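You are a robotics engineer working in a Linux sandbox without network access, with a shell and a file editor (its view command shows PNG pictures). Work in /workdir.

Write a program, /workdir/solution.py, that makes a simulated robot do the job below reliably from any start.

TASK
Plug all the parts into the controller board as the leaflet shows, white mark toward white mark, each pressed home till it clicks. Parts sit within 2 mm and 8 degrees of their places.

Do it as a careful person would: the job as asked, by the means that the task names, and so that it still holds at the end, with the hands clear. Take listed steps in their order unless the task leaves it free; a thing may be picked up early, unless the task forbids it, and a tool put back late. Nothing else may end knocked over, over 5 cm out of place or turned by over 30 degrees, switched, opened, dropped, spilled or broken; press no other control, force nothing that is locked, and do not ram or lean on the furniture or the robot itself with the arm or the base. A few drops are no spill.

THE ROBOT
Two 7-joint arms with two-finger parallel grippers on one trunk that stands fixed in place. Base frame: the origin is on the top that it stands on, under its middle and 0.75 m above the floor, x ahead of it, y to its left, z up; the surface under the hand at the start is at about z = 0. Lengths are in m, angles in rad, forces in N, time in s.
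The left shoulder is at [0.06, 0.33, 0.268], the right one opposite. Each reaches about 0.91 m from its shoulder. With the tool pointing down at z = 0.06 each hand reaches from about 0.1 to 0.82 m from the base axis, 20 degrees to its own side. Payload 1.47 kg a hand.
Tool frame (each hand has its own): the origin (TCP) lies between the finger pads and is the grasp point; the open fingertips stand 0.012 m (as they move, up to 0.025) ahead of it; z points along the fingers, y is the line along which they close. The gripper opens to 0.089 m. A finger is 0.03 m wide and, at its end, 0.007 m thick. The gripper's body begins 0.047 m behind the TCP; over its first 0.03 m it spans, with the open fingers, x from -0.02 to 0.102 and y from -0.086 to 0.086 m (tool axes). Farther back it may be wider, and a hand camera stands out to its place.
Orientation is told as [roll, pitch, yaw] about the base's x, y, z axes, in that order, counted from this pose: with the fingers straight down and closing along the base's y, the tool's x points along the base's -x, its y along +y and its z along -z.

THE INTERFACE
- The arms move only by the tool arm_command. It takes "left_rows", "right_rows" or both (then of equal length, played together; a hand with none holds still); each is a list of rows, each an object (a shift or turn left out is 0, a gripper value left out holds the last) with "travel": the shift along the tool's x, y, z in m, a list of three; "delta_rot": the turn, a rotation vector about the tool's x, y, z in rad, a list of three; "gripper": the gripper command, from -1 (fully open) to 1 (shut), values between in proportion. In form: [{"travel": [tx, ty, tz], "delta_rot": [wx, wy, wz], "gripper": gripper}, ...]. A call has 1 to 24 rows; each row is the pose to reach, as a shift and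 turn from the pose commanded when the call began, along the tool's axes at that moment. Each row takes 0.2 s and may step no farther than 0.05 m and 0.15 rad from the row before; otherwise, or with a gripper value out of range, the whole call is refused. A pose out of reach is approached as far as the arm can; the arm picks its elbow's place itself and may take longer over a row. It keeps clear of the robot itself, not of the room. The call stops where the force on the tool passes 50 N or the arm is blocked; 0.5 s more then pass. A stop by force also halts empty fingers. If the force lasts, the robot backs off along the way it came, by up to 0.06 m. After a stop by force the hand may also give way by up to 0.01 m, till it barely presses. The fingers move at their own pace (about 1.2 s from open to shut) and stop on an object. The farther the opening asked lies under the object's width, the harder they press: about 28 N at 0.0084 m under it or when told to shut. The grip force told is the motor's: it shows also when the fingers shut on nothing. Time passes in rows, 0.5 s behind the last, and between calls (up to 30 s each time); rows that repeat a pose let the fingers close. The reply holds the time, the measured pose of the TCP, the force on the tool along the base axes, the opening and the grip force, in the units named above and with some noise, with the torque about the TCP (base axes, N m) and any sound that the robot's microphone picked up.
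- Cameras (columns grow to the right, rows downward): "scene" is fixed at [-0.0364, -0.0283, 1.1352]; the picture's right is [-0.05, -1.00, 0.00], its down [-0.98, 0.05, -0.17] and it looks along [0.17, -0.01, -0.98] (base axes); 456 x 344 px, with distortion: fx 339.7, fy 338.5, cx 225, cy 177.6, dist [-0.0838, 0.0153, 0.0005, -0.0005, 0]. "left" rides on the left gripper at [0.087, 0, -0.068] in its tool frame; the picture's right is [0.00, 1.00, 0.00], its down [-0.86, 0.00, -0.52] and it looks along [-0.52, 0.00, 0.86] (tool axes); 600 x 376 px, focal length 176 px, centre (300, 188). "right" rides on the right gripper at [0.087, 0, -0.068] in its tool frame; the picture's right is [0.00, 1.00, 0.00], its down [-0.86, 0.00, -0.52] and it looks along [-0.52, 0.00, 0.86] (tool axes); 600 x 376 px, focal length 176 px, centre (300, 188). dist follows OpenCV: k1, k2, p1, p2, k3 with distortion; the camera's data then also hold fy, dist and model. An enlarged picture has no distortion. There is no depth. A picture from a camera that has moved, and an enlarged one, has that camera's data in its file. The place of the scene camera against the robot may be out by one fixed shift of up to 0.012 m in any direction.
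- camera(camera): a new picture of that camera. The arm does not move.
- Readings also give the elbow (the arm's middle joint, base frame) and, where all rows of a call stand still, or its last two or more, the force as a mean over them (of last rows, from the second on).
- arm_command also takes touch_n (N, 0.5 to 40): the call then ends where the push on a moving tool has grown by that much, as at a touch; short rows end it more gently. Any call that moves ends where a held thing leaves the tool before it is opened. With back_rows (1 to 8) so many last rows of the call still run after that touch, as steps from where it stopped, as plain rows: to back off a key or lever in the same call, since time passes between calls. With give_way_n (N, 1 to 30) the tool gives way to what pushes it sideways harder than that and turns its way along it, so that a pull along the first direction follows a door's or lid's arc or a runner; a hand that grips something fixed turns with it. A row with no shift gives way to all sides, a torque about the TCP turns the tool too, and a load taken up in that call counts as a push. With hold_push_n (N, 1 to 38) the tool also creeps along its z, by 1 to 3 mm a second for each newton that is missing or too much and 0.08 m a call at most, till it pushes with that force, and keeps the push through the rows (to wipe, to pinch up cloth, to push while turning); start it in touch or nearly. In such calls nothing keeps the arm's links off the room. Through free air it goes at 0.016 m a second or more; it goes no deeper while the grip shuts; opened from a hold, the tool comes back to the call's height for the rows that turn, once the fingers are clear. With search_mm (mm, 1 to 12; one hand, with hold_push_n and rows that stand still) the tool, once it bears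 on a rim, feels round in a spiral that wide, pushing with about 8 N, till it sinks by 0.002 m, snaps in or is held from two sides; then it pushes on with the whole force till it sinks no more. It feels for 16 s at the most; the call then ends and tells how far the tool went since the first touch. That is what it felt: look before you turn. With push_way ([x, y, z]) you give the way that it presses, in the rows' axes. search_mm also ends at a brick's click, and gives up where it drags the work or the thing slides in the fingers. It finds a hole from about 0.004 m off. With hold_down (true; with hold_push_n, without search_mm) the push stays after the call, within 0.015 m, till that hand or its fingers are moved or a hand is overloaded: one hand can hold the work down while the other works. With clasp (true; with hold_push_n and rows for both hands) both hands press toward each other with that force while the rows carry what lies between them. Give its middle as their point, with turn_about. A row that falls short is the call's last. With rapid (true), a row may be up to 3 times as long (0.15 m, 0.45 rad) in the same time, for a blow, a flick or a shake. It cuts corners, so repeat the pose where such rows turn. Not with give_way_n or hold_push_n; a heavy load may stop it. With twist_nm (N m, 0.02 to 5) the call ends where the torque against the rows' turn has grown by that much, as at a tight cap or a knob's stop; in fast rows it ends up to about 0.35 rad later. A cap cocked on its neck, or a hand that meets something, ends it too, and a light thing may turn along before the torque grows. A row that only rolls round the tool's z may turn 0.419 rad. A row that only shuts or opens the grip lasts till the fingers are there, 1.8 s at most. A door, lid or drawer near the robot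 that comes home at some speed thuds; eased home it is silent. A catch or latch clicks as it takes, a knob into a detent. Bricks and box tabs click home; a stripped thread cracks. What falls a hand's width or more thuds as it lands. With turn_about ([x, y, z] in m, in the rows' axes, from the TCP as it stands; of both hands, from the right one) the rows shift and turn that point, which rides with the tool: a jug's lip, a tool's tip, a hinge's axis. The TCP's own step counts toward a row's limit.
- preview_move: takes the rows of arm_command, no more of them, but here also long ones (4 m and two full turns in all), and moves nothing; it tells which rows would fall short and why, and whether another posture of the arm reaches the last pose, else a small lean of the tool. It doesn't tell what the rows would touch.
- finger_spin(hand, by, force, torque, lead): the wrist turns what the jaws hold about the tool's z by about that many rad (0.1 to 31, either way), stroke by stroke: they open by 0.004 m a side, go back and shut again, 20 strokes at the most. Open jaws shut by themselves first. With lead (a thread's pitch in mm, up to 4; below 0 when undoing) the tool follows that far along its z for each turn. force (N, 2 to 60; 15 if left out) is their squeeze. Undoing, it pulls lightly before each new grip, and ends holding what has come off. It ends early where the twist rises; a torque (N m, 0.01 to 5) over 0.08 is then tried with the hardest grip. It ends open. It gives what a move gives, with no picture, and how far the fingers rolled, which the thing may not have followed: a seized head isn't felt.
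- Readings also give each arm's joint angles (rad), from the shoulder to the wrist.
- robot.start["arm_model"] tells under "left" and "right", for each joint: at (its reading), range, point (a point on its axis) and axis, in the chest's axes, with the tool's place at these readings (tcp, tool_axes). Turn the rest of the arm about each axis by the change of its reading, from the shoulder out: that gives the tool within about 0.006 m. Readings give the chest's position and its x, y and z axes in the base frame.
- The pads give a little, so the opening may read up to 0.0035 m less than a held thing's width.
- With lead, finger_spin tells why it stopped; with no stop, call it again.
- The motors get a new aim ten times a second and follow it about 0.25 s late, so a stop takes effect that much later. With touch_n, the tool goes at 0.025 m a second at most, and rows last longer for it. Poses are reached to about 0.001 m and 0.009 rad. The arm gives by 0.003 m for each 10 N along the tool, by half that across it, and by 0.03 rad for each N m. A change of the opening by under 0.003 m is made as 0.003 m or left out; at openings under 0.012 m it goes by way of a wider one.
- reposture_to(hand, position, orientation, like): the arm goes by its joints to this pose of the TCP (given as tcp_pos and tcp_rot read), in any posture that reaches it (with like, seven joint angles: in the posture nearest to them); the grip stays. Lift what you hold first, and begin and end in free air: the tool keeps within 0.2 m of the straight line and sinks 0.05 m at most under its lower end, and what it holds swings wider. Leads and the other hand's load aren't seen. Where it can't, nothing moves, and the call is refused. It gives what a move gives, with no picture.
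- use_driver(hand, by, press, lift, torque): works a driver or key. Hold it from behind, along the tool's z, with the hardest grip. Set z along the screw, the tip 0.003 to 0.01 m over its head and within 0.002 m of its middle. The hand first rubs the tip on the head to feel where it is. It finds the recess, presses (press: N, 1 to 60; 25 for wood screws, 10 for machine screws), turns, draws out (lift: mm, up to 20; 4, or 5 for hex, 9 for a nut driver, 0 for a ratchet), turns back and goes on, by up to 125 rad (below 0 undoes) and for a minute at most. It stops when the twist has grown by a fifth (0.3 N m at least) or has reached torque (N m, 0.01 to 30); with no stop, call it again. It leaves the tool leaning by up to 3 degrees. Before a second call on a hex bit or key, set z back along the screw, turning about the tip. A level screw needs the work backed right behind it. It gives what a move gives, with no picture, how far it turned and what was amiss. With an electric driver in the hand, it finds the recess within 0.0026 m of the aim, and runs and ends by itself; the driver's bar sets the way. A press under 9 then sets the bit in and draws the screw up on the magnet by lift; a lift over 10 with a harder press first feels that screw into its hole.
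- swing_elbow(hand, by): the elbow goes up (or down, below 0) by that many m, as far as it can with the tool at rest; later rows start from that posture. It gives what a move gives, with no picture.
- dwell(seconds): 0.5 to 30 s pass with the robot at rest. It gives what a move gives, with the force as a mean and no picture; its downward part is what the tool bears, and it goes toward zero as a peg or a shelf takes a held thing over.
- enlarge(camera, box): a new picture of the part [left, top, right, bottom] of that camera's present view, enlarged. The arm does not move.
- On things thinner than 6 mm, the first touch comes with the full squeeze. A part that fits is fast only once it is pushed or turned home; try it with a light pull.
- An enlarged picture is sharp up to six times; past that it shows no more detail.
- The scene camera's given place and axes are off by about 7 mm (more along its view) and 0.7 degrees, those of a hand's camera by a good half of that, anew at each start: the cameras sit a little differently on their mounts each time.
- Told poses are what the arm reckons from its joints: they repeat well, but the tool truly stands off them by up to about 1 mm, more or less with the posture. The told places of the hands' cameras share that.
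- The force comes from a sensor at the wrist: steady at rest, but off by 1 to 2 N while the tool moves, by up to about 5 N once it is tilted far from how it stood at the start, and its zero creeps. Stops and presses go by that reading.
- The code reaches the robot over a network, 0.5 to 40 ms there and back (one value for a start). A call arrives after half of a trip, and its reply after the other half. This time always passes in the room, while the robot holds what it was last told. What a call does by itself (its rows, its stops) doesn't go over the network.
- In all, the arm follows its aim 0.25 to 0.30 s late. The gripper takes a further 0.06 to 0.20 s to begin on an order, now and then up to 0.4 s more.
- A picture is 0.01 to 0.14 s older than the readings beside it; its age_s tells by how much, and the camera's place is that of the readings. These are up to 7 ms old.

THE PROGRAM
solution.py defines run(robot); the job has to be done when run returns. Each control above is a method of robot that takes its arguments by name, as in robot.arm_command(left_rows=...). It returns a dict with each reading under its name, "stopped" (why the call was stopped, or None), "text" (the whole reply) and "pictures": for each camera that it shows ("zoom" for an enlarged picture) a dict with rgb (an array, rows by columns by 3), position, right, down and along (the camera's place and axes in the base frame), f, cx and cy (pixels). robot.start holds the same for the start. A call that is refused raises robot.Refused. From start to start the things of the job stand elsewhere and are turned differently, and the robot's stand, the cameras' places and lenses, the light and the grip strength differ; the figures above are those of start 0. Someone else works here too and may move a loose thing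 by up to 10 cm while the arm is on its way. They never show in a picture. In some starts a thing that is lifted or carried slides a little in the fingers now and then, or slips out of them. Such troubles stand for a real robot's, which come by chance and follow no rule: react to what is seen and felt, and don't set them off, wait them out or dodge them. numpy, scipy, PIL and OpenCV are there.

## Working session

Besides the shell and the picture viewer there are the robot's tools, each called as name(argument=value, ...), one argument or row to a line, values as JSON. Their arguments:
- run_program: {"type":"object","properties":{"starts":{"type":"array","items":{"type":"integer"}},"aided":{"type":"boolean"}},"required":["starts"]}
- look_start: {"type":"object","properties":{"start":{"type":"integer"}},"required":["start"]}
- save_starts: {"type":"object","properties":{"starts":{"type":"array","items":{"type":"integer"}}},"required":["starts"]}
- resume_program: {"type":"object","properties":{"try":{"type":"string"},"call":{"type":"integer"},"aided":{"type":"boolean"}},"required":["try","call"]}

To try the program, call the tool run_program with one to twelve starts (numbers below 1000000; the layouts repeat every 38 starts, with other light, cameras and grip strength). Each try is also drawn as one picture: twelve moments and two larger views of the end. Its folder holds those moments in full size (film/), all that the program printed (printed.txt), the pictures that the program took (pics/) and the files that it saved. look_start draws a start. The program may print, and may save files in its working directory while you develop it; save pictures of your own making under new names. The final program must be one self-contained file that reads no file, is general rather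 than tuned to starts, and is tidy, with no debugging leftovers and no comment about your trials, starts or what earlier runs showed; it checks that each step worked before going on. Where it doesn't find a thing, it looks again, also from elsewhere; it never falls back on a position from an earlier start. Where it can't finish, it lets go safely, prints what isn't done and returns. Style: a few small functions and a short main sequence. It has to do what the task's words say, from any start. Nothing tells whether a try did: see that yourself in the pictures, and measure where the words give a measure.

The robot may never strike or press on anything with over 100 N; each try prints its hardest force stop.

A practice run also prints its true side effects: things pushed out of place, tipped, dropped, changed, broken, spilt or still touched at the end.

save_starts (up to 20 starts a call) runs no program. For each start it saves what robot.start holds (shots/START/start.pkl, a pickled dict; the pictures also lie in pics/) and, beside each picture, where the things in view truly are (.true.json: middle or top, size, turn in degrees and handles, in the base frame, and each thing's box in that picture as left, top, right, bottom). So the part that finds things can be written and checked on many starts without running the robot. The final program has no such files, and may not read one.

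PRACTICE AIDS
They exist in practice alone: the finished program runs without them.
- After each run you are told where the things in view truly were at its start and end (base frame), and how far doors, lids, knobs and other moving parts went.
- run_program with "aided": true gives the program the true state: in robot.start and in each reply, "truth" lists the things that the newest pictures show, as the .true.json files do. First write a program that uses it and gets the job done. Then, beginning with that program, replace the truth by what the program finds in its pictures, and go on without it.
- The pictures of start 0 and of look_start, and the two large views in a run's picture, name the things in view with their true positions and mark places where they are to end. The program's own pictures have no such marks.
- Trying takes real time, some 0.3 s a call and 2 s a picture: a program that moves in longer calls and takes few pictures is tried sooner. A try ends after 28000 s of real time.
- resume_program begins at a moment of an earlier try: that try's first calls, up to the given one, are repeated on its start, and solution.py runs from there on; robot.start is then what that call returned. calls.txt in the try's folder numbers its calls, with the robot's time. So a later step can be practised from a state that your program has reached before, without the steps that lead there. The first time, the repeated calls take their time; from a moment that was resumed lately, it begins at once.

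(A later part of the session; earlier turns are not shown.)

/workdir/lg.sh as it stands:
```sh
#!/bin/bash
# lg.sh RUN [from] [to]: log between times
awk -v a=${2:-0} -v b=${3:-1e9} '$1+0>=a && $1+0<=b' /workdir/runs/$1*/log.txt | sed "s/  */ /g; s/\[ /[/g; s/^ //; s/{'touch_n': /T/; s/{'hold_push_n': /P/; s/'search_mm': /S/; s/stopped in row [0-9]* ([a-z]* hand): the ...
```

```bash
cd /workdir && cat src/g_arm.py
```

```text
# ---------------------------------------------------------------- moving an arm

# Where a part is tried on its socket, in steps of a little more than the lead-in's width.
TRIALS = [(0, 0), (-1, 0), (0, -1), (1, 0), (0, 1), (-1, -1), (1, -1), (1, 1), (-1, 1), (0, 0)]


class Trouble(Exception):
    """A step did not go as planned."""


class Lost(Trouble):
    """Something is not where it was last seen, so the table has to be mapped anew."""


class Barred(Trouble):
    """An arm can't get to a pose; the arguments are the arm and that pose."""


def jaws(opening):
    """The row that sets the fingers to an opening."""
    return {'gripper': 1 - 2 * min(opening / OPEN, 1)}


class Arm:
    """One arm with its hand and its camera.

    It keeps the points of what it holds, whether the part in work has clicked, where it has heard others pop out,
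    and how often in a row it has found no route.
    """

    def __init__(self, robot, side):
        self.robot, self.side, self.sign = robot, side, SIDES[side]
        self.mount, self.cast = np.eye(4), None
        self.load, self.clicked, self.pops, self.balks = [], False, [], 0
        self.home = viewpoint((0.2, 0.6 * self.sign, 0.47), 0.6 * self.sign, 0.2)
        self.note(robot.start)
        picture = robot.start['pictures'][side]
        self.lens = View(self, picture, picture['rgb'])
        self.eye = np.linalg.inv(self.tool) @ self.lens.told

    def note(self, reply):
        rotation = Rotation.from_euler('xyz', reply[f'{self.side}_tcp_rot']).as_matrix() @ DOWN
        self.tool = pose(reply[f'{self.side}_tcp_pos'], rotation)
        self.joints, self.width = np.array(reply[f'{self.side}_joint angles']), reply[f'{self.side}_grip_width']
        for sound in re.findall(r'\b(?:snap|pop)\b', reply['text']):
            if sound == 'pop' and not self.clicked:
                self.pops.append(self.tool[:3, 3])
            self.clicked = sound == 'snap'
        if len(self.load) and self.empty():
            self.load = []
            raise Trouble('a part has slipped out of the fingers')
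        if len(self.load) and 'left the tool' in reply['text'] and not self.clicked:
            raise Trouble('a part has shifted in the fingers')
        return reply['stopped']

    def empty(self):
        return self.width < 0.004

    def parked(self):
        return close(self.tool, self.home, 0.02, 0.2)

    def hovers(self, tool):
        return close(self.tool, raised(tool, HOVER), 0.02, 0.3)

    def rows(self, target, stride=0.03):
        """The rows of a straight move."""
        change = np.linalg.inv(self.tool) @ target
        shift, spin = change[:3, 3], rotvec(change[:3, :3])
        count = min(int(max(np.linalg.norm(shift) / stride, np.linalg.norm(spin) / 0.1)) + 1, 24)
        return [{'travel': (shift * share).tolist(), 'delta_rot': (spin * share).tolist()}
                for share in np.arange(1, count + 1) / count]

    def command(self, rows, **options):
        return self.note(self.robot.arm_command(**{f'{self.side}_rows': rows}, **options))

    def move(self, target, stride=0.03, **options):
        return self.command(self.rows(target, stride), **options)

    def reaches(self, target):
        return 'fall short' not in self.robot.preview_move(**{f'{self.side}_rows': self.rows(target)})['text']

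    def grip(self, opening):
        return self.command([jaws(opening)])

    def spread(self, opening):
        if not len(self.load) and abs(opening - self.width) > 0.004:
            self.grip(opening)

    def rest(self, seconds=0.5):
        return self.note(self.robot.dwell(seconds=seconds))

    def route(self, room, tool, lift, refused):
        """Postures that lead through free air to so far over a pose, ending in one that suits going down to it."""
        def untried(joints):
            return all(np.abs(joints - other).max() > 0.3 for other in refused)

        def best(target, near, pull=20):
            joints = np.reshape(list(filter(untried, room.postures(self.side, target))), (-1, 7))
            return list(joints[np.argsort(strain(joints, near) + pull * np.abs(joints - near).max(1))[:1]])

        def cost(start, end):
            stops = pieces(self.side, start, end)
            if not all(map(untried, stops)):
                return np.inf
            tcp = forward(self.side, np.linspace(start, end, 8))[2]
            detour = np.linalg.norm(tcp - self.tool[:3, 3], axis=1) + np.linalg.norm(tcp - target[:3, 3], axis=1)
            risk = len(self.load) and 30 * (detour.mean() - np.linalg.norm((target - self.tool)[:3, 3]))
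            return (len(stops) + np.abs(end - start).max()) * (1 + risk)

        def level(share, height):
            joints = self.joints + share * (goal - self.joints)
            position = (self.tool + share * (target - self.tool))[:3, 3] + height * UP
            return best(pose(position, forward(self.side, joints)[3]), joints)

        points, target = np.vstack([BODY, fingers(self.width), *self.load]), raised(tool, lift)
        while (len(refused) < 8 and room.above(room.near, apply(target, points)) > 0
               and (goals := [joints for low in best(tool, self.joints, 0) for joints in best(target, low)])):
            goal = goals[0]
            over = [joints for near, low in ((self.joints, self.tool), (goal, target))
                    for height in (0.06, 0.15) for joints in best(raised(low, height), near)]
            between = [joints for share in (0.25, 0.5, 0.75) for joints in level(share, 0.03) if len(self.load)]
            drawn_in = [joints + share * (tucked(self.side, joints) - joints)
                        for joints in np.linspace(self.joints, goal, 3) for share in (0.15, 0.4, 1)]
            nodes = [self.joints, *over, *between, *drawn_in, goal]
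            if path := shortest(nodes, cost, lambda *ends: room.passable(self.side, *ends, points, [nodes[0], goal])):
                return [joints for start, end in pairwise(path) for joints in pieces(self.side, start, end)]
            refused.append(goal)
        return []

    def travel(self, room, tool, lift=0, opening=OPEN):
        """Go by the joints to a pose, or to so far over it; an empty hand has an opening there."""
        self.spread(min(opening, self.width))
        refused = []
        while stops := self.route(room, tool, lift, refused):
            try:
                for joints in stops:
                    self.reposture(joints, raised(tool, lift) if joints is stops[-1] else None)
                self.balks = 0
                return self.spread(opening)
            except self.robot.Refused:
                refused.append(joints)
                if len(refused) % 3 == 0 and self.joints[3] > 2.6:
                    self.unfold(room)
        self.balks += 1
        if self.balks % 3 == 0 and not (len(self.load) or self.parked()):
            self.withdraw()
        raise Barred(self, tool)

    def withdraw(self):
        """Feel the way up and then to the free air ahead of the shoulder, from a place that no route leads out of."""
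        self.move(raised(self.tool, max(0.3 - self.tool[2, 3], 0)), touch_n=7)
        self.move(pose((0.38, 0.3 * self.sign, 0.35), self.tool[:3, :3]), touch_n=7)

    def unfold(self, room):
        """Take the hand a little up and away from the shoulder, if there is room."""
        outward = (self.tool[:3, 3] - SHOULDER[self.side]) * (1, 1, 0)
        target = pose(0.07 * outward / np.linalg.norm(outward) + 0.04 * UP) @ self.tool
        if room.gaps(target, self.width)[1] > 0.05:
            self.move(target, touch_n=7)

    def reposture(self, joints, tool=None, halvings=3):
        """Go to a posture, by halves if the robot refuses to make the move in one."""
        tool = pose(*forward(self.side, joints)[2:]) if tool is None else tool
        angles = Rotation.from_matrix(tool[:3, :3] @ DOWN).as_euler('xyz')
        try:
            reply = self.robot.reposture_to(hand=self.side, position=tool[:3, 3].tolist(), orientation=angles.tolist(),
                                            like=joints.tolist())
        except self.robot.Refused:
            if not (halvings and len(self.load)):
                raise
            self.reposture((self.joints + joints) / 2, None, halvings - 1)
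            return self.reposture(joints, tool, halvings - 1)
        if self.note(reply):
            raise Lost(reply['stopped'])

    def enlarged(self, left, top, zoom):
        height, width = np.floor_divide(self.lens.rgb.shape[:2], zoom)
        box = [int(edge) for edge in (left, top, left + width, top + height)]
        return self.robot.enlarge(camera=self.side, box=box)['pictures']['zoom']

    def look(self, point, zoom):
        """An enlarged view round a point."""
        self.rest()
        self.lens.told, size = self.tool @ self.eye, np.array(self.lens.rgb.shape[1::-1])
        picture = self.enlarged(*np.clip(self.lens.project(point) - size / zoom / 2, 0, size - size // zoom), zoom)
        return View(self, picture, picture['rgb'])

    def scan(self, zoom, rows):
        """A sharp wide view, put together from rows of enlarged pictures that are brought to one exposure."""
        def evened(tile, row, column):
            section = whole[row * height:(row + 1) * height, column * width:(column + 1) * width]
            return np.uint8(np.minimum(tile * (section.mean((0, 1)) / tile.mean((0, 1))), 255))

        self.rest(0.7)
        whole = self.robot.camera(camera=self.side)['pictures'][self.side]['rgb']
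        height, width = np.floor_divide(whole.shape[:2], zoom)
        tiles = [[self.enlarged(column * width, row * height, zoom) for column in range(zoom)] for row in range(rows)]
        return View(self, tiles[0][0], np.vstack([np.hstack([evened(tile['rgb'], i, j) for j, tile in enumerate(row)])
                                                  for i, row in enumerate(tiles)]))

    def height_over(self, tool):
        return (self.tool - tool)[2, 3]

    def push(self, force):
        """Push straight down with a force, giving way to the sides; a tool that leans far would jolt, so it creeps."""
        down = -self.tool[2, :3]
        if force > 14 and down[2] < 0.82:
            self.move(raised(self.tool, -0.012), 0.5 * MM, touch_n=force - 3)
        elif self.command([{}] * 10, hold_push_n=force, push_way=down.tolist(), give_way_n=1) and not self.clicked:
            raise Barred(self, self.tool)

    def push_home(self, *forces):
        """Push with one force after the other till the click comes."""
        for force in forces:
            if not self.clicked:
                self.push(force)

    def holds(self):
        """Ease off by steps; tell whether the held part has clicked, or else stays put when nudged to and fro."""
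        self.push(11)
        self.push_home(3)
        start = self.tool
        return self.clicked or all(self.move(pose((shift, 0, 0)) @ start, MM, touch_n=4)
                                   and close(self.tool, start, 0.002, 0.1) for shift in (0.006, -0.006))

    def approach(self, tool, depth):
        """Lower the held part to just over a socket of this depth."""
        self.move(raised(tool, depth + 0.004), touch_n=5)
        self.rest()

    def twist(self, kind, placed):
        """How a marked round part is turned on its axis from a pose, as far as the camera can tell."""
        view = self.look(apply(placed, kind.size * UP), 4)
        view.opening = OPEN  # Nothing between the fingers is to be blanked.
        seen = aim_mark(kind, view, placed, 4)
        return np.eye(4) if seen is None else pose(rotation=placed[:3, :3].T @ seen[:3, :3])

    def true_up(self, part, tool):
        """If a marked round part has turned in its socket, grip it again at this pose and turn it back."""
        twist = self.twist(part.kind, part.pose)
        if not close(twist, np.eye(4), MM, 0.07):
            if not self.move(tool, touch_n=7):
                self.grip(0)
                self.move(part.pose @ np.linalg.inv(part.pose @ twist) @ self.tool)
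            self.let_go()

    def insert(self, tool, depth):
        """Try the held part on and round a socket of this depth till it sinks, and push it; tell if it is in."""
        self.approach(tool, depth)
        if self.height_over(tool) > depth + 0.008:
            raise Lost('something is in the way')
        for aim in (pose((x * 1.6 * MM, y * 1.6 * MM, 0)) @ tool for x, y in TRIALS):
            self.move(pose((*aim[:2, 3], self.tool[2, 3] - MM), tool[:3, :3]), touch_n=5)
            self.move(raised(aim, -0.003), 0.0015, touch_n=4)
            self.push_home(7, 14)
            if self.clicked or self.height_over(tool) < 0.62 * depth + 0.8 * MM or self.holds():
                self.push_home(27)
                if self.holds():
                    return True
            self.rise(tool[2, 3] + depth + 0.01)
        return False

    def rise(self, height):
        """Go straight up to a height."""
        self.move(raised(self.tool, max(height - self.tool[2, 3], 0)))

    def let_go(self):
        """Open the fingers a little and rise clear."""
        self.load = []
        self.grip(self.width + 2 * PLAY)
        self.rise(self.tool[2, 3] + HOVER)
```

```bash
cd /workdir && cat src/a_head.py src/b_kin.py src/c_parts.py
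```

```text
"""Plug the loose parts into the controller board, in the leaflet's order, mark toward mark.

The hand cameras are calibrated on the board's white marks and map the table. Each part is found by
matching its shape to the pictures, stood up if it lies, and pressed into its socket till it clicks.
Poses are 4 x 4 matrices in the base frame; lengths are in metres unless a table says mm.
"""
import re
from collections import Counter, namedtuple
from contextlib import suppress
from functools import cached_property, lru_cache
from itertools import cycle, islice, pairwise, product

import cv2
import numpy as np
from scipy.optimize import least_squares, linear_sum_assignment, minimize
from scipy.sparse.csgraph import dijkstra
from scipy.spatial.transform import Rotation

MM = 0.001
UP = np.array([0, 0, 1.0])


# ---------------------------------------------------------------- geometry

def turn(axis, angle):
    """Rotation matrices about one coordinate axis."""
    angle = np.asarray(angle, float)
    matrix = np.zeros(angle.shape + (3, 3))
    i, j = (axis + 1) % 3, (axis + 2) % 3
    matrix[..., axis, axis] = 1
    matrix[..., i, i] = matrix[..., j, j] = np.cos(angle)
    matrix[..., j, i] = np.sin(angle)
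    matrix[..., i, j] = -np.sin(angle)
    return matrix


def pose(position=(0, 0, 0), rotation=np.eye(3)):
    matrix = np.eye(4)
    matrix[:3, :3], matrix[:3, 3] = rotation, position
    return matrix


def apply(frame, points):
    return np.asarray(points) @ frame[:3, :3].T + frame[:3, 3]


def raised(frame, height):
    return pose((0, 0, height)) @ frame


def rotvec(rotation):
    return Rotation.from_matrix(rotation).as_rotvec()


def close(first, second, distance, angle):
    """Whether two poses differ by less than a distance and an angle."""
    return (np.linalg.norm(first[:3, 3] - second[:3, 3]) < distance
            and (first[:3, :3] * second[:3, :3]).sum() > 1 + 2 * np.cos(angle))


def wrap(angle):
    return (angle + np.pi) % (2 * np.pi) - np.pi


def grid(*axes):
    return np.stack(np.meshgrid(*axes, indexing='ij'), -1)


def sheet(corner, shape, grain):
    """A level grid of points, rows along x and columns along y."""
    return corner + grain * grid(np.arange(shape[0]), np.arange(shape[1]), [0])[:, :, 0]


# ---------------------------------------------------------------- the arms' build

SIDES = {'left': 1, 'right': -1}
SHOULDER = {side: np.array([0.06, 0.33 * sign, 0.268]) for side, sign in SIDES.items()}
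JOINT_SIGN = {'left': np.array([-1, 1, -1, 1, -1, 1, -1]), 'right': np.ones(7)}
UPPER_ARM, FOREARM, HAND = np.array([[0.0525, 0, 0.293], [-0.0775, 0, 0.3425], [-0.076, 0, 0.2468]])
JOINT_LOW = np.array([-3.054, -2.024, -3.054, -0.05, -3.054, -1.658, -3.054])
JOINT_HIGH = np.array([3.054, 2.059, 3.054, 3.159, 3.054, 3.106, 3.054])
DOWN = np.diag([-1.0, 1.0, -1.0])
CAMERA = np.array([0.087, 0, -0.068])


def forward(side, joints):
    """Elbow, wrist, TCP and tool axes at these joint angles."""
    q = np.moveaxis(joints * JOINT_SIGN[side], -1, 0)
    upper = turn(2, q[0]) @ turn(1, q[1]) @ turn(2, q[2])
    fore = upper @ turn(1, q[3])
    hand = fore @ turn(2, q[4]) @ turn(1, q[5])
    elbow = SHOULDER[side] + upper @ UPPER_ARM
    wrist = elbow + fore @ FOREARM
    return elbow, wrist, wrist + hand @ HAND, hand @ turn(2, q[6] + np.pi)


def inverse(side, tool):
    """The postures that reach a tool pose without folding the arm onto itself, sampled over the last joint."""
    q7, branch = grid(np.linspace(-3, 3, 121), [1, -1]).reshape(-1, 2).T
    hand = tool[:3, :3] @ turn(2, np.pi - q7)
    reach = tool[:3, 3] - hand @ HAND - SHOULDER[side]
    a, b = np.linalg.norm(UPPER_ARM), np.linalg.norm(FOREARM)
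    with np.errstate(invalid='ignore'):
        q4 = np.arccos(UPPER_ARM @ FOREARM / a / b) + np.arccos(((reach ** 2).sum(1) - a * a - b * b) / (2 * a * b))
        x, y, z = np.einsum('nji,nj->in', hand, reach)
        q6 = branch * np.arccos((turn(1, -q4) @ UPPER_ARM + FOREARM)[:, 2] / np.hypot(x, z)) - np.arctan2(x, z)
        q5 = np.pi - np.arctan2(y, x * np.cos(q6) + z * np.sin(q6))
        upper = hand @ turn(1, -q6) @ turn(2, -q5) @ turn(1, -q4)
        q = np.stack([np.arctan2(upper[:, 1, 2], upper[:, 0, 2]), np.arccos(upper[:, 2, 2]),
                      np.arctan2(upper[:, 2, 1], -upper[:, 2, 0]), q4, q5, q6, q7], 1)
    q = q[np.isfinite(q6)]
    q = wrap(np.vstack([q, q * [1, -1, 1, 1, 1, 1, 1] + [np.pi, 0, np.pi, 0, 0, 0, 0]])) * JOINT_SIGN[side]
    folded = q[:, 3] + 0.25 * np.maximum(np.abs(q[:, 5] - 1.1) - 0.7, 0) > 2.95
    return q[((q > JOINT_LOW + 0.06) & (q < JOINT_HIGH - 0.06)).all(1) & ~folded]


def heading(tool):
    """How far a tool is turned about the plumb line."""
    return np.arctan2(-tool[0, 1], tool[1, 1])


def viewpoint(camera, yaw, pitch):
    """The tool pose that puts the hand's camera at a point."""
    rotation = turn(2, yaw) @ turn(1, pitch) @ DOWN
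    return pose(camera - rotation @ CAMERA, rotation)


# ---------------------------------------------------------------- the parts' shapes (mm)
# A part's frame has its origin under the middle of its foot, z up, and the white mark toward -x.

HUES = {'blue': 220, 'green': 135, 'red': 1, 'yellow': 52, 'brown': 20, 'orange': 29, 'purple': 264, 'screen': 70}
COLOURS = ['floor', *HUES, 'black', 'metal', 'mark', 'hole']
Face = namedtuple('Face', 'colour corners normal')


def box(colour, depth, width, low, high, x=0, y=0):
    """The faces of a box; one of no depth or height is a patch on another's face."""
    corners = MM * grid([x - depth / 2, x + depth / 2], [y - width / 2, y + width / 2], [low, high])
    sides = [(2, 1)] if low == high else [(0, int(x > 0))] if depth == 0 else product(range(3), (0, 1))
    return [Face(colour, corners.take(end, axis).reshape(4, 3)[[0, 1, 3, 2]], (2 * end - 1) * np.eye(3)[axis])
            for axis, end in sides]


def drum(colour, diameter, low, high):
    """The mantle, which has no one normal, and the ends of a cylinder; one of no height is a round patch."""
    ring = turn(2, np.arange(24) * np.pi / 12)[:, :, 0] * diameter / 2
    foot, top = MM * (ring + (0, 0, low)), MM * (ring + (0, 0, high))
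    faces = [Face(colour, np.vstack([foot, top]), np.zeros(3)), Face(colour, foot, -UP), Face(colour, top, UP)]
    return faces if low < high else [faces[1 + (high > 0)]]


def shell(low, high, step):
    """Points all over the faces of a box."""
    points = grid(*(np.linspace(a, b, int((b - a) / step) + 2) for a, b in zip(low, high)))
    return points[(np.isclose(points, low) | np.isclose(points, high)).any(3)]


def skin(solid, round):
    """Points all over a solid."""
    corners = np.vstack([face.corners for face in solid])
    if round:
        return np.linspace(corners[:24], corners[24:48], 24).reshape(-1, 3)
    return shell(corners.min(0), corners.max(0), 1.5 * MM)


class Kind:
    """A kind of part: its telling colour, its solids as lists of faces and how many turns of it look alike.

    Its socket's rim and, once it is seated, its foot lie so many mm over the board; the socket is wider by a wall.
    """

    def __init__(self, name, colour, solids, turns=1, round=False, rim=8, foot=4, wall=2.5):
        self.name, self.colour, self.turns, self.round = name, colour, turns, round
        self.rim, self.foot, self.wall = rim * MM, foot * MM, wall * MM
        self.faces = [face for solid in solids for face in solid]
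        self.corners = np.vstack([face.corners for face in self.faces])
        self.ends = np.cumsum([0] + [len(face.corners) for face in self.faces])
        self.normals = np.array([face.normal for face in self.faces])
        self.levels = np.array([solid[0].corners[:, 2].mean() for solid in solids for _ in solid])
        self.colours = np.array([0] + [COLOURS.index(face.colour) for face in self.faces])
        self.tints = {face.colour for face in self.faces}
        self.size = np.ptp(self.corners, axis=0)
        self.middle, self.area = self.size * UP / 2, (self.size / MM).prod() ** (2 / 3)
        self.spot = np.vstack([face.corners for face in self.faces if face.colour == colour]).mean(0)
        self.skin = np.vstack([skin(solid, round) for solid in solids])
        sides = np.arange(0, 360, 5 if round else 90)
        self.stable = [np.eye(3), turn(1, np.pi), *map(self.lying, turn(2, np.radians(sides)))]
        self.rests = self.stable[:3 if round else 2 + 4 // turns]

    def lying(self, roll):
        """How the part lies on one of its sides."""
        leans = turn(1, np.radians(np.arange(-115, -65, 0.5))) @ roll
        return leans[np.argmax(((self.corners - self.middle) @ leans[:, 2].T).min(0))]

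    def resting(self, rotation, x, y, floor):
        """The pose in which the part, turned so, has its middle over a point and rests on a level."""
        shift = -rotation @ self.middle
        return pose((x + shift[0], y + shift[1], floor - (self.corners @ rotation[2]).min()), rotation)

    def settled(self, placed):
        """The pose into which the part falls when it is let go of so."""
        top = max((placed[:3, :3] @ rest[2] for rest in self.stable), key=lambda top: top[2])
        rotation = Rotation.from_rotvec(np.cross(top, UP)).as_matrix() @ placed[:3, :3]
        return self.resting(rotation, *apply(placed, self.middle)[:2], apply(placed, self.corners)[:, 2].min())

    def alike(self, first, second):
        """Whether two poses are turned so much the same that they call for the same handling."""
        across, upright = first[:3, 0] @ second[:3, 0], first[2, 2] > 0.7
        if first[:3, 2] @ second[:3, 2] < 0.9:
            return False
        if upright and self.turns == 1:
            return across > 0.9
        return self.round or abs(across) > 0.9


def plug(ways):
    width = 0.8 + 7.6 * ways
    body = box('green', 15, width, 8, 23.7) + box('mark', 4, 11, 23.7, 23.7, -5.3)
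    for y in 7.5 * (np.arange(ways) - (ways - 1) / 2):
        body += box('hole', 0, 4.4, 11.8, 16.6, 7.5, y) + box('metal', 4, 4, 23.7, 23.7, 1.5, y)
    return Kind(f'{ways}-way plug', 'green', [box('green', 12, width - 1.3, 0, 8), body])


def fuse(colour):
    blades = [box('metal', 2, 8, 0, 9, y=y) for y in (-8.5, 8.5)]
    solids = [*blades, box(colour, 8, 27.5, 9, 28), box(colour, 10, 29.5, 28, 31)]
    return Kind(f'{colour} fuse', colour, solids, turns=2, rim=11)


PLUGS, FUSES = [plug(ways) for ways in (2, 3, 4)], [fuse('yellow'), fuse('red')]
RELAY = Kind('relay', 'blue', [
    box('black', 27, 21, 0, 7),
    box('blue', 28, 22, 7, 33.5) + box('mark', 4.4, 13, 33.5, 33.5, -10.7) + box('mark', 3, 14.5, 33.5, 33.5, 4.4)])
CAPACITOR = Kind('capacitor', 'brown', [
    drum('brown', 21.8, 0, 35) + drum('metal', 17, 35.5, 35.5) + box('mark', 5, 6.5, 35.6, 35.6, -8.3)
    + box('mark', 0, 6, 2, 34, -10.9)], round=True)
DRIVER = Kind('motor driver', 'red', [
    box('black', 21, 15.5, 0, 8), box('red', 23, 17, 8, 10) + box('mark', 4, 12, 10, 10, -9),
    box('red', 16, 15, 10, 22.6, 1.8)])
BUZZER = Kind('buzzer', 'black', [drum('black', 24.7, 0, 19) + drum('mark', 5, 19, 19)], turns=12, round=True)
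PROCESSOR = Kind('processor', 'purple', [
    box('black', 24, 50, 0, 9), box('purple', 27, 53, 9, 11) + box('mark', 4.5, 14.5, 11, 11, -11),
    box('metal', 18, 22, 11, 14, y=7.5), box('metal', 8, 8, 11, 14.5, y=-22.5)])
KNOB = Kind('knob', 'orange', [
    drum('orange', 20.7, 0, 18) + drum('hole', 7, 0, 0) + box('mark', 9, 3, 18.9, 18.9, -5.6)],
    round=True, rim=19, foot=9, wall=-2)
DISPLAY = Kind('display', 'screen', [
    box('black', 27, 54, 0, 8),
    box('blue', 31, 57.5, 8, 17.7) + box('screen', 19, 50, 17.7, 17.7, 3) + box('mark', 4, 14, 17.7, 17.7, -12)])
# These have a mark but fit their sockets in any turn.
DIALS = [CAPACITOR, KNOB]


class Socket(namedtuple('Socket', 'kind x y')):
    """The kind of part that a socket takes and its place in the board's frame (mm)."""

    def seat(self, board):
        return board @ pose((self.x * MM, self.y * MM, self.kind.foot))

    def corners(self, board):
        widening = 1 + 2 * self.kind.wall / self.kind.size[:2]
        outline = self.kind.corners * (*widening, 0) + (self.x * MM, self.y * MM, 0)
        return apply(board, np.vstack([outline, outline + self.kind.rim * UP]))

    def tints(self):
        return {self.kind.colour} if self.kind in PLUGS + FUSES else set()


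# In the leaflet's order.
SOCKETS = [Socket(kind, x, y) for kind, x, row in (
    (PLUGS[0], 82, [110]), (PLUGS[1], 82, [60]), (PLUGS[2], 82, [5]), (FUSES[0], 82, [-58]), (FUSES[1], 82, [-112]),
    (RELAY, 25.7, [110, 60, 10]), (CAPACITOR, 27.6, [-55, -110]), (DRIVER, -27.1, [110, 60]), (BUZZER, -27.1, [-110]),
    (PROCESSOR, -27.1, [-22]), (KNOB, -75.8, [-25, -95]), (DISPLAY, -77.8, [80])) for y in row]
```

```bash
cd /workdir && for s in 114 118 121 124 127 130 135 140 145; do echo "== $s"; W=150 ./lg.sh 032_start$s | grep -v REFUSED | grep -E "FILLED.*False|FILLED (knob|display)|TWIST.*knob|force|blocked|!! (adv|sur|sea)" | cut -c1-170; done
```

```text
== 114
172.9 !! advance Trouble the 2-way plug was not gripped
176.5 !! advance Trouble the 2-way plug is not where it seemed to be
1659.2 TWIST v69 0.4s knob by 0.0 to -89.8 
1674.2 FILLED knob cpu 391 04:04 True
1696.8 TWIST v72 0.4s knob by -1.0 to -90.9 
1714.2 FILLED knob cpu 393 04:05 True
1763.2 FILLED display cpu 396 04:06 True
== 118
121.8 !! advance Trouble the 2-way plug was not gripped
126.8 !! advance Trouble the 2-way plug is not where it seemed to be
448.1 !! advance Barred ([258.6 -150. 32.4] tilt -60 yaw -180)
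594.6 !! advance Trouble a part has slipped out of the fingers
1364.8 !! advance Trouble a part has shifted in the fingers
1444.5 TWIST v63 0.5s knob by -0.3 to -90.4 
1463.3 FILLED knob cpu 319 03:58 True
1489.3 TWIST v66 0.4s knob by -0.5 to -91.2 
1504.7 FILLED knob cpu 321 03:59 True
1554.1 FILLED display cpu 323 04:00 True
== 121
1114.3 !! advance Trouble the buzzer was not gripped
1119.4 !! advance Trouble the buzzer is not where it seemed to be
1261.3 !! advance Barred ([155.5 -206.8 34. ] tilt -0 yaw -39)
1261.3 !! advance Barred ([155.5 -206.8 34. ] tilt -0 yaw 141)
1284.7 !! advance Barred ([157.5 -208.4 32.6] tilt -20 yaw -39)
1369.2 TWIST v58 0.3s knob by 1.4 to -89.0 
1393.5 TWIST v59 0.4s knob by 0.8 to -89.2 
1406.9 FILLED knob cpu 265 03:56 True
1449.2 TWIST v62 0.5s knob by 0.8 to -89.1 
1466.9 FILLED knob cpu 271 03:58 True
1558.0 FILLED display cpu 290 03:59 True
== 124
1279.6 !! advance Barred ([258. 194.5 63.6] tilt 20 yaw -0)
1313.5 TWIST v57 0.4s knob by 0.1 to -89.9 
1330.9 FILLED knob cpu 269 03:55 True
1361.7 TWIST v60 0.5s knob by 0.1 to -90.3 
1374.2 FILLED knob cpu 272 03:56 True
1467.4 FILLED display cpu 289 03:58 True
== 127
864.9 !! advance Barred ([150.5 -239.6 29.3] tilt -52 yaw -9)
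1276.1 TWIST v57 0.5s knob by -0.3 to -90.3 
1294.0 FILLED knob cpu 264 03:57 True
1330.0 TWIST v60 0.4s knob by -0.0 to -89.9 
1348.0 FILLED knob cpu 267 03:58 True
1431.1 FILLED display cpu 272 04:00 True
== 130
556.8 #357 r [387.7 -193.7 48. ] F [-0.6 -2.1 3.7] w 28.8 P27} stopped in row 4 (right hand): the force on the tool passed its limit at 62 N (the read
572.5 !! advance Barred ([387.7 -193.7 48. ] tilt 33 yaw -0)
1434.2 !! advance Barred ([129.2 -225.3 32.6] tilt 20 yaw -138)
1536.9 TWIST v61 0.4s knob by 1.1 to -89.6 
1552.6 FILLED knob cpu 293 04:02 True
1581.6 TWIST v64 0.4s knob by -0.4 to -91.2 
1596.5 FILLED knob cpu 296 04:03 True
1662.1 FILLED display cpu 299 04:04 True
== 135
214.4 !! advance Trouble the 3-way plug was not gripped
220.2 !! advance Trouble the 3-way plug is not where it seemed to be
545.9 !! advance Lost no yellow fuse is in sight and in reach
582.3 !! advance Lost no yellow fuse is in sight and in reach
820.3 !! advance Barred ([176.6 -169.7 32.7] tilt -12 yaw 180)
838.1 !! advance Barred ([155.2 -171.6 28.7] tilt -1 yaw 177)
850.5 !! advance Barred ([155.2 -171.6 28.7] tilt 1 yaw -3)
919.6 #611 r [386.6 8.8 47.3] F [0.1 0.1 0. ] w 28.8 P27} stopped in row 3 (right hand): the force on the tool passed its limit at 50 N (the readings 
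928.0 !! advance Barred ([386.6 8.8 47.3] tilt 32 yaw -0)
1881.0 !! advance Barred ([103.5 -187.5 34.2] tilt -0 yaw -113)
1881.0 !! advance Barred ([96.2 -178. 36.7] tilt -0 yaw 127)
1908.6 TWIST v74 0.4s knob by 0.5 to -89.0 
1923.8 FILLED knob cpu 659 04:12 True
1947.7 TWIST v77 0.5s knob by 0.5 to -89.4 
1965.2 FILLED knob cpu 662 04:12 True
1981.2 !! advance Barred ([162. 248.8 32.6] tilt -40 yaw 4)
2065.1 FILLED display cpu 671 04:14 True
== 140
809.4 !! advance Trouble the relay was not gripped
1412.5 TWIST v61 0.5s knob by 0.1 to -89.9 
1430.0 FILLED knob cpu 293 03:59 True
1460.5 TWIST v64 0.4s knob by 0.5 to -89.3 
1476.6 FILLED knob cpu 296 03:59 True
1527.2 FILLED display cpu 298 04:00 True
== 145
872.3 !! advance Trouble the capacitor was not gripped
876.9 !! advance Trouble the capacitor is not where it seemed to be
1468.3 TWIST v60 0.3s knob by -0.8 to -91.4 
1486.5 FILLED knob cpu 335 03:59 True
1514.4 TWIST v63 0.4s knob by -0.1 to -90.4 
1529.2 FILLED knob cpu 338 04:00 True
1619.1 FILLED display cpu 345 04:02 True
```

```bash
cd /workdir && W=170 ./lg.sh 032_start135 | grep -v REFUSED | awk '/FILLED 4-way/{f=1} /FILLED yellow/{f=0} f' | grep -vE "^ *[0-9.]+ #[0-9]+ rep" | head -120
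```

```text
545.9 FILLED 4-way plug cpu 326 03:37 True
545.9 PLAN 2.8s yellow fuse None
545.9 !! advance Lost no yellow fuse is in sight and in reach
557.0 #358 l [410.3 220.3 357.8] F [0.1 -0.4 -0.7] w 88.3 
582.3 SEEK survey 93s 14 board [330.1 121.4 17. ] missing []
582.3 PLAN 3.0s yellow fuse None
582.3 !! advance Lost no yellow fuse is in sight and in reach
651.7 SEEK survey 62s 14 board [329.9 121.5 17. ] missing []
651.7 PLAN 8.3s yellow fuse right c 17.3 w 27.5 ([484.8 -8.5 31. ] tilt -41 yaw 165) -> spot ([400. -227.5 37.5] tilt -37 yaw 90)
690.0 INSPECT v20 0.7s True yellow fuse [487.3 -11. 5.3] tilt 90 dir -13 up x m 736 q [3.] 
697.0 INSPECT v21 1.3s True yellow fuse [487.1 -10.9 4.6] tilt 88 dir -12 up x m 699 q [2.7 2.9] 
697.0 PLAN 5.1s yellow fuse right c 17.4 w 29.5 ([491.6 -13.4 28.3] tilt 2 yaw -12) -> spot ([497. -355.1 28.5] tilt 0 yaw -120)
705.5 INSPECT v22 2.9s True yellow fuse [488. -11.4 4.7] tilt 86 dir -13 up x m 720 q [2.9 2.5 2.7] 
705.5 PLAN 2.1s yellow fuse right c 15.9 w 29.5 ([491.9 -13.6 28.5] tilt 4 yaw -12) -> spot ([497. -355.1 28.5] tilt 0 yaw -120)
705.5 TAKE yellow fuse
711.9 #493 r [492.1 -14.3 108.3] F [0.3 -0.1 0.1] w 39.6 
715.7 #495 r [491.8 -13.3 28. ] F [0.1 0. -0.1] w 39.6 T7} 
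717.0 #496 r [491.8 -13.2 28.1] F [0.2 0.1 0.2] w 29.9 
718.2 #497 r [491.4 -14. 108.5] F [0.2 0.1 0.1] w 29.9 
725.5 #501 r [497.1 -355.1 29.1] F [0.3 -0.3 0.9] w 29.9 T5} TOUCH 
726.7 #502 r [497.1 -355.1 29. ] F [0.3 -0.3 0.2] w 40.0 
727.9 #503 r [496.6 -354.8 109.6] F [0.2 -0.3 0.3] w 40.0 
727.9 PLAN 0.2s yellow fuse right c 7.4 w 27.5 ([495.6 -357.7 27.6] tilt -57 yaw -120) -> SEAT ([389.4 63.8 46.6] tilt 30 yaw 0)
732.0 #505 r [495.7 -357.7 108. ] F [0.1 0.6 0.2] w 88.3 
733.0 INSPECT v23 0.8s True yellow fuse [499. -351.3 4.3] tilt 87 dir -120 up x m 840 q [2.9] 
740.7 INSPECT v24 1.1s True yellow fuse [499.2 -351.1 4.3] tilt 87 dir -120 up x m 580 q [2.5 2.8] 
740.7 PLAN 0.2s yellow fuse right c 7.5 w 27.5 ([494.8 -358.7 27.6] tilt -57 yaw -120) -> SEAT ([389.4 63.8 46.6] tilt 30 yaw 0)
749.5 INSPECT v25 1.7s True yellow fuse [499. -351.3 4.3] tilt 87 dir -120 up x m 733 q [2.9 2.5 2.9] 
749.5 PLAN 0.2s yellow fuse right c 5.8 w 27.5 ([494.6 -359. 27.6] tilt -57 yaw -120) -> SEAT ([389.4 63.8 46.6] tilt 30 yaw 0)
749.5 TAKE yellow fuse
752.8 #515 r [494.1 -358.5 107.4] F [0.3 0.4 0.5] w 38.0 
756.5 #517 r [495.3 -359.2 27.1] F [0.2 0.5 0.2] w 38.0 T7} 
757.9 #518 r [495.3 -359.3 27.1] F [0.3 0.4 0.5] w 28.8 
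759.0 #519 r [493.8 -358.6 107.9] F [0.5 0.4 0.2] w 28.8 
764.3 SIGHT v26 (4, array([-0.8, -0.8, 0. ])) 
767.8 #525 r [388.7 63.3 57.6] F [0. 0. 0.3] w 28.8 T5} 
768.8 HOME [389.1 63. 46.5]
769.5 #527 r [389.6 62.8 57.7] F [0.1 0.1 0.5] w 28.8 T5} 
771.3 #529 r [389.1 63.1 56.2] F [-0.3 0.3 0.3] w 28.8 T5} 
772.8 #530 r [388.8 63. 53.6] F [0.3 0.4 -0.7] w 28.8 T4} TOUCH 
775.4 #531 r [388.3 62.9 51.7] F [-0.1 -0.1 5.9] w 28.8 P7} 
777.9 #532 r [387.7 63. 49.9] F [-0.7 -0.4 14. ] w 28.8 P14} 
780.5 #533 r [387.1 63.1 47.1] F [-1. -0.5 26.2] w 28.8 P27} 
783.0 #534 r [387.6 63.1 47.6] F [0.5 0.7 10.2] w 28.8 P11} 
785.6 #535 r [388. 62.7 48.2] F [-0.3 -1. 5.9] w 28.8 P3} 
786.9 #536 r [388.1 62.7 48.2] F [1.4 1.6 2. ] w 28.8 T4} TOUCH 
788.4 #537 r [388. 62.7 48.2] F [1.7 2. 2.4] w 28.8 T4} TOUCH 
788.4 INSERT True silent [-1.1 -0.3 1.7] [0.2 -1.4 -0.2]
789.5 #538 r [388.4 61.4 46.1] F [0.8 -0.5 4.4] w 38.9 
790.7 #539 r [386.9 61.4 125. ] F [-0.2 0.1 0.1] w 38.9 
790.7 PRESS top 76.35759999999999
792.1 #540 r [387. 61.7 125.4] F [-0.1 0.3 0.2] w 0.0 
795.6 #542 r [410.3 62.7 85.8] F [0.2 -0.2 0.2] w 0.0 T5} 
797.9 #543 r [411.1 62.9 79. ] F [0.3 0.2 0.7] w 0.0 T4} TOUCH 
800.4 #544 r [411.2 63.5 76. ] F [-0.7 -1.5 19. ] w 0.0 P20} heard: snap
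801.6 #545 r [408.4 60.5 142.8] F [0. -0.4 0.3] w 0.0 
```

```bash
cd /workdir && grep -n "TRUNK" src/*.py && sed -n '/^class Bench/,$p' src/e_find.py; cat dev/ld.py; ls runs/032_start149 | head -80
```

```text
src/e_find.py:236:TRUNK = (-0.03, 0)
src/e_find.py:237:ROBOT_FEET = [((0.06, 0.33), 0.08, 0.34), ((0.06, -0.33), 0.08, 0.34), (TRUNK, 0.07, 1.0), ((0.03, 0), 0.055, 0.11)]
src/f_plan.py:96:                  for middle, radius in ((SHOULDER[side][:2] * (1, -1), 0.22), (TRUNK, 0.14))]
class Bench:
    """The map of what stands on the table, the board and the parts as last seen, and where the arms can come down."""

    def __init__(self, ground, slopes, level, board, seated):
        self.ground, self.slopes, self.level, self.seated = ground, slopes, level, seated
        self.loose, self.descents = [], {}
        self.place(board)

    def place(self, board):
        self.board, self.fixed = board, self.ground.copy()
        stamp(self.fixed, rectangle(board, BOARD_SIZE), BOARD_TOP)
        for socket in SOCKETS:
            stamp(self.fixed, socket.corners(board), BOARD_TOP + socket.kind.rim)

    def plugged(self):
        return [Part(socket.kind, socket.seat(self.board)) for socket in self.seated]

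    def missing(self):
        needed = Counter(socket.kind for socket in SOCKETS if socket not in self.seated)
        return needed - Counter(part.kind for part in self.loose)

    def known(self, loose=()):
        """The board with its screws and sockets, the parts in them and these loose ones."""
        return Known(self.board, [(rectangle(self.board, 0.024, screw), {'yellow', 'orange'}) for screw in SCREWS]
                     + [(socket.corners(self.board), socket.tints()) for socket in SOCKETS]
                     + [(part.corners(), part.kind.tints) for part in [*self.plugged(), *loose]])

    def heights(self, without=None):
        heights = np.maximum(self.fixed, self.slopes)
        for part in self.loose + self.plugged():
            if part is not without:
                stamp(heights, part.corners(), part.corners()[:, 2].max())
        return heights

    def ground_under(self, kind, placed, margin):
        """The heights under a part and a margin round it."""
        spots = kind.middle + (kind.size / 2 + margin) * grid(*[np.linspace(-1, 1, 15)] * 3).reshape(-1, 3)
        return self.fixed[cells(apply(placed, spots))]

    def uneven(self, part):
        """Whether a part may be leaning on something."""
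        heights = self.ground_under(part.kind, part.pose, MM)
        in_holder = part.kind in FUSES and part.pose[2, 2] > 0.9 and not self.on_board(part.middle())
        return not in_holder and (np.ptp(heights) > MM or heights.max() > BOARD_TOP + MM)

    def on_board(self, point):
        return (self.fixed > self.ground)[cells(point)]

    def identify(self, kind, patches, spot, guesses=()):
        """How such a part may rest near a spot, on the ground or on a socket's rim: (score, pose), best first."""
        heights = self.ground_under(kind, pose(spot), 0.008 * (kind in FUSES and not self.on_board(spot)))
        floors = {min(np.percentile(heights, 30), 0.021)}
        if self.on_board(spot) and heights.max() > BOARD_TOP + MM:
            floors = {BOARD_TOP, min(heights.max(), 0.028)}
        matches = distinct(kind, [entry for floor in floors for entry in match(kind, patches, spot, floor)])
        if self.uneven(Part(kind, matches[0][1])):
            starts = [*guesses, *(placed for _, placed in matches[:4])]
            matches = distinct(kind, matches + [refine(kind, patches, placed, 2, True) for placed in starts])
        return matches

    def sightings(self, views, allowed, height, also):
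        """The missing parts that two views show plainly, or that more show and none denies, as (score, part).

        They are sought at about a height, by their telling colours and also by some others that they may have.
        """
        tells, known = {kind: {kind.colour} | kind.tints & also for kind in self.missing()}, self.known(self.loose)
        for colour, spot in colour_spots(views, set().union(*tells.values()), allowed, height, known):
            patches = nearest_patches(views, spot, known)
            for kind in tells if len(patches) > 1 else []:
                if colour in tells[kind]:
                    part = Part(kind, self.identify(kind, patches, spot)[0][1])
                    beliefs = [patch.belief(kind, part.pose) for patch in patches]
                    taken = any(part.near(other, 0.015) for other in self.loose)
                    if np.mean(beliefs) > 0.4 and (min(beliefs) > -0.2 or sorted(beliefs)[-2] > 1.2) and not taken:
                        part.patches = patches if self.on_board(spot) else []
                        yield np.mean(beliefs) * kind.area, part

    def seek(self, views):
        """Add the missing parts that the views show: in the open, else on the board, else next to other things."""
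        on_board = self.fixed > self.ground
        ahead = cv2.dilate(np.uint8(self.level), np.ones((161, 1), np.uint8)) > 0
        about = (ahead | (self.slopes > 0)) & (self.slopes < 0.1) & (self.ground < 0.02)
        for allowed, height, also in ((self.level & ~on_board, 0.012, set()), (on_board, 0.033, {'black'}),
                                      (about & ~on_board, 0.012, {'black'})):
            if kinds := list(self.missing().elements()):
                self.loose += share_out(self.sightings(views, allowed, height, also), kinds)
        footprints = np.zeros(CELLS, np.uint8)
        for part in self.loose:
            stamp(footprints, part.corners(), 1)
        distance = cv2.distanceTransform(1 - footprints, cv2.DIST_L2, 3)
        self.slopes = np.minimum(self.slopes, 2 * MM * np.maximum(distance - 10, 0))

    def inspect(self, part, view):
        """Fit a part anew with one more close view; tell whether that view shows it."""
        spot = apply(part.pose, part.kind.spot)
        part.patches = [Patch(view, spot, 0.4 * MM, self.known()), *part.patches[:3]]
        fits = [[refine(part.kind, [patch], placed, 1) for patch in part.patches]
                for _, placed in self.identify(part.kind, part.patches, spot, [part.pose])[:6]]
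        matches = [(np.mean([score for score, _ in fit]), fit[0][1]) for fit in fits]
        (best, part.pose), *others = distinct(part.kind, matches)
        part.margin = best - max((score for score, _ in others), default=0)
        if part.kind in DIALS and part.pose[2, 2] > 0.9:
            aimed = aim_mark(part.kind, view, part.pose)
            part.pose, part.margin = (part.pose, 0) if aimed is None else (aimed, part.margin)
        part.looks += 1
        beliefs = [patch.belief(part.kind, part.pose) for patch in part.patches]
        return np.mean(beliefs) > 0.4 and beliefs[0] > -0.05

    def doubtful(self, part):
        """Whether a part needs another close view, from elsewhere."""
        unsure_of_mark = part.kind not in FUSES and part.pose[2, 2] > 0.7 and part.margin < 100
        return part.looks < (3 if part.margin < 40 else 2 if unsure_of_mark or self.uneven(part) else 1)


import glob,pickle,sys,json,time
for f in sorted(glob.glob('/workdir/src/[a-h]_*.py')): exec(compile(open(f).read(),f,'exec'))
np.set_printoptions(precision=2,suppress=True,linewidth=170)
class FakeArm:
    def __init__(s,side): s.side,s.mount,s.board,s.width=side,np.eye(4),None,.0887; s.joints=np.array([0,0,0,2,0,1.2,0.])
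    def hovers(s,t): return False
    def parked(s): return False
def load(n):
    A={s:FakeArm(s) for s in SIDES}
    V=[View(A[s],p,cv2.imdecode(im,1)) for s,p,im in pickle.load(open(sorted(glob.glob(f'/workdir/runs/01[01]_start{n}/out.pkl'))[-1],'rb'))]
    return A,V
def truth(n):
    T={}
    for c in ['scene','left','right']:
        for t in json.load(open(f'/workdir/shots/{n}/pics/000_{c}.true.json'))['things']: T[(t['name'],tuple(t['centre']))]=t
    return list(T.values())
def save(im,n='a'): cv2.imwrite(f'/tmp/{n}.png',np.ascontiguousarray(im[...,::-1]) if im.ndim==3 else im)
def cal(n,pr=False):
    A,V=load(n)
    for k,s in enumerate(SIDES):
        W=V[5*k:5*k+5]; b=find_board(W[0],find_marks(W[0],.2)); c=0; A[s].board=calibrate(A[s],W,raised(b,BOARD_TOP-b[2,3]))
        if pr:
            M=[match_marks(v,find_marks(v,.08),A[s].board) for v in W]
            print(n,s,c,[len(m[1]) for m in M],np.array([np.abs(mark_errors([m],A[s].board)).mean()*.2 for m in M if len(m[1])]),A[s].mount[:3,3]*1000,rotvec(A[s].mount[:3,:3])*1000,A[s].board[:2,3]*1000,round(np.degrees(rotvec(A[s].board[:3,:3])[2]),2))
    return A,[V[i] for i in (0,4,5,9)]
def warp(v,P):
    uv=v.project(P).astype('f4'); return cv2.remap(v.rgb,uv[...,0],uv[...,1],cv2.INTER_LINEAR)
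NAMES={'plug-in relay':RELAY,'smoothing capacitor':CAPACITOR,'two-way terminal plug':PLUGS[0],'three-way terminal plug':PLUGS[1],'four-way terminal plug':PLUGS[2],'yellow plug-in fuse':FUSES[0],'red plug-in fuse':FUSES[1],'motor driver module':DRIVER,'processor module':PROCESSOR,'plug-in buzzer':BUZZER,'display module':DISPLAY,'orange pointer knob':KNOB}
def desc(p):
    T=p.pose; up=T[2,2]>.7; d=T[:3,0] if up else T[:3,2]
    return f"{p.kind.name[:9]:9} {(p.middle()*1e3).round(1)} tilt {np.degrees(np.arccos(np.clip(T[2,2],-1,1))):.0f} dir {np.degrees(np.arctan2(d[1],d[0])):.0f} up {'xyz'[np.abs(T[2,:3]).argmax()]} m {p.margin:.0f}"
def overlay(v,p,r=.04,g=.0004):
    m=p.middle(); P=Patch(v,m,g,Known(pose((9,9,0)),[]),(2*r,2*r)); im=v.sample(sheet(P.corner,P.shape,g)).copy(); c=np.zeros(P.shape,'u1'); d,w=P.draw(p.kind,p.pose); c[w[1:]]=d
    e=(c!=np.roll(c,1,0))|(c!=np.roll(c,1,1)); im[e]=im[e]//2+(127,0,127); return im[::-1,::-1]
KINDS={s.kind.name:s.kind for s in SOCKETS}
def mkbench(ground,level,B,S):
    if isinstance(ground,tuple): return Bench(*(np.round(g.astype('f4'),4) for g in ground),level,B,S)
    tall=(ground>.0095)&(np.abs(ground-.017)>1e-4)&(np.arange(1000)[:,None]>400)
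    return Bench(ground*~tall,ground*tall,level,B,S)
def bench(run,i=0):
    f=sorted(glob.glob(f'/workdir/runs/{run}'+('' if run[-1]=='/' else '*/')+'bench*.pkl'),key=lambda f:int(f.split('bench')[1][:-4]))[i]
    ground,level,B,P,*S=pickle.load(open(f,'rb')); b=mkbench(ground,level,B,[SOCKETS[i] for i in sum(S,[])]); b.loose=[Part(KINDS[k],T) for k,T in P]; return b
def TP(p,tilt,yaw): return pose(np.array(p)*MM,turn(2,np.radians(yaw))@turn(1,-np.radians(tilt))@DOWN)
def arm_at(side,q,w=.089,board=None):
    a=Arm.__new__(Arm); a.side=side; a.joints=np.array(q,float); a.tool=pose(*forward(side,a.joints)[2:]); a.width=w; a.load=np.zeros((0,3)); g=a.sign=SIDES[side]; a.home=viewpoint((0.2,0.6*g,0.47),0.6*g,0.2); a.board=board; return a
def views(pat):
    out=[]
    for f in sorted(glob.glob('/workdir/runs/'+pat)):
        for side,mount,cast,board,told,focal,centre,im,*op in pickle.load(open(f,'rb')):
            v=View.__new__(View); v.arm=FakeArm(side); v.arm.mount,v.arm.cast,v.arm.board=mount,cast,board; v.told,v.focal,v.centre,v.rgb=told,focal,centre,cv2.imdecode(im,1); v.opening=(op or [.0887])[0]; out.append(v)
    return out
def getbench(n):
    if glob.glob(f'/workdir/runs/017_start{n}/bench*'): return bench(f'017_start{n}/')
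    ground,level,B,P=pickle.load(open(f'/tmp/bench{n}.pkl','rb')); b=mkbench(ground,level,B,[]); b.loose=[Part(list(NAMES.values())[k],T) for k,T in P]; return b
def compare(n,b,tol=3):
    T=[t for t in truth(n%38) if t['name'] in NAMES]; seen=set()
    for p in b.loose:
        t=min(T,key=lambda t:np.linalg.norm(t['centre']-p.middle())); e=(p.middle()-t['centre'])*1e3
        if np.linalg.norm(e)<20: seen.add(id(t))
        if np.linalg.norm(e)<20 and (NAMES[t['name']] is not p.kind or np.linalg.norm(e)>tol): print(' ',n,desc(p),'|',t['name'],e.round(1),t['yaw'],t['tilt'])
    for t in T:
        if id(t) not in seen and not any(np.linalg.norm(np.subtract(t['centre'],u['centre']))<.01 for u in T if id(u) in seen): print(' ',n,'MISSED',t['name'],t['centre'],t['yaw'],t['tilt'])
bench657.pkl
bench67.pkl
calls.txt
film
film.png
log.txt
pics
printed.txt
search385.pkl
solution.py
state385.pkl
survey657.pkl
survey67.pkl
v001_part.pkl
v002_part.pkl
v003_part.pkl
v004_part.pkl
v005_part.pkl
v006_part.pkl
v007_board.pkl
v008_part.pkl
v009_part.pkl
v010_board.pkl
v011_part.pkl
v012_part.pkl
v013_part.pkl
v014_part.pkl
v015_part.pkl
v016_board.pkl
v017_board.pkl
v018_board.pkl
v019_part.pkl
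v020_part.pkl
v021_part.pkl
v022_part.pkl
v023_part.pkl
v024_board.pkl
v025_part.pkl
v026_board.pkl
v027_part.pkl
v028_part.pkl
v029_part.pkl
v030_part.pkl
v031_part.pkl
```

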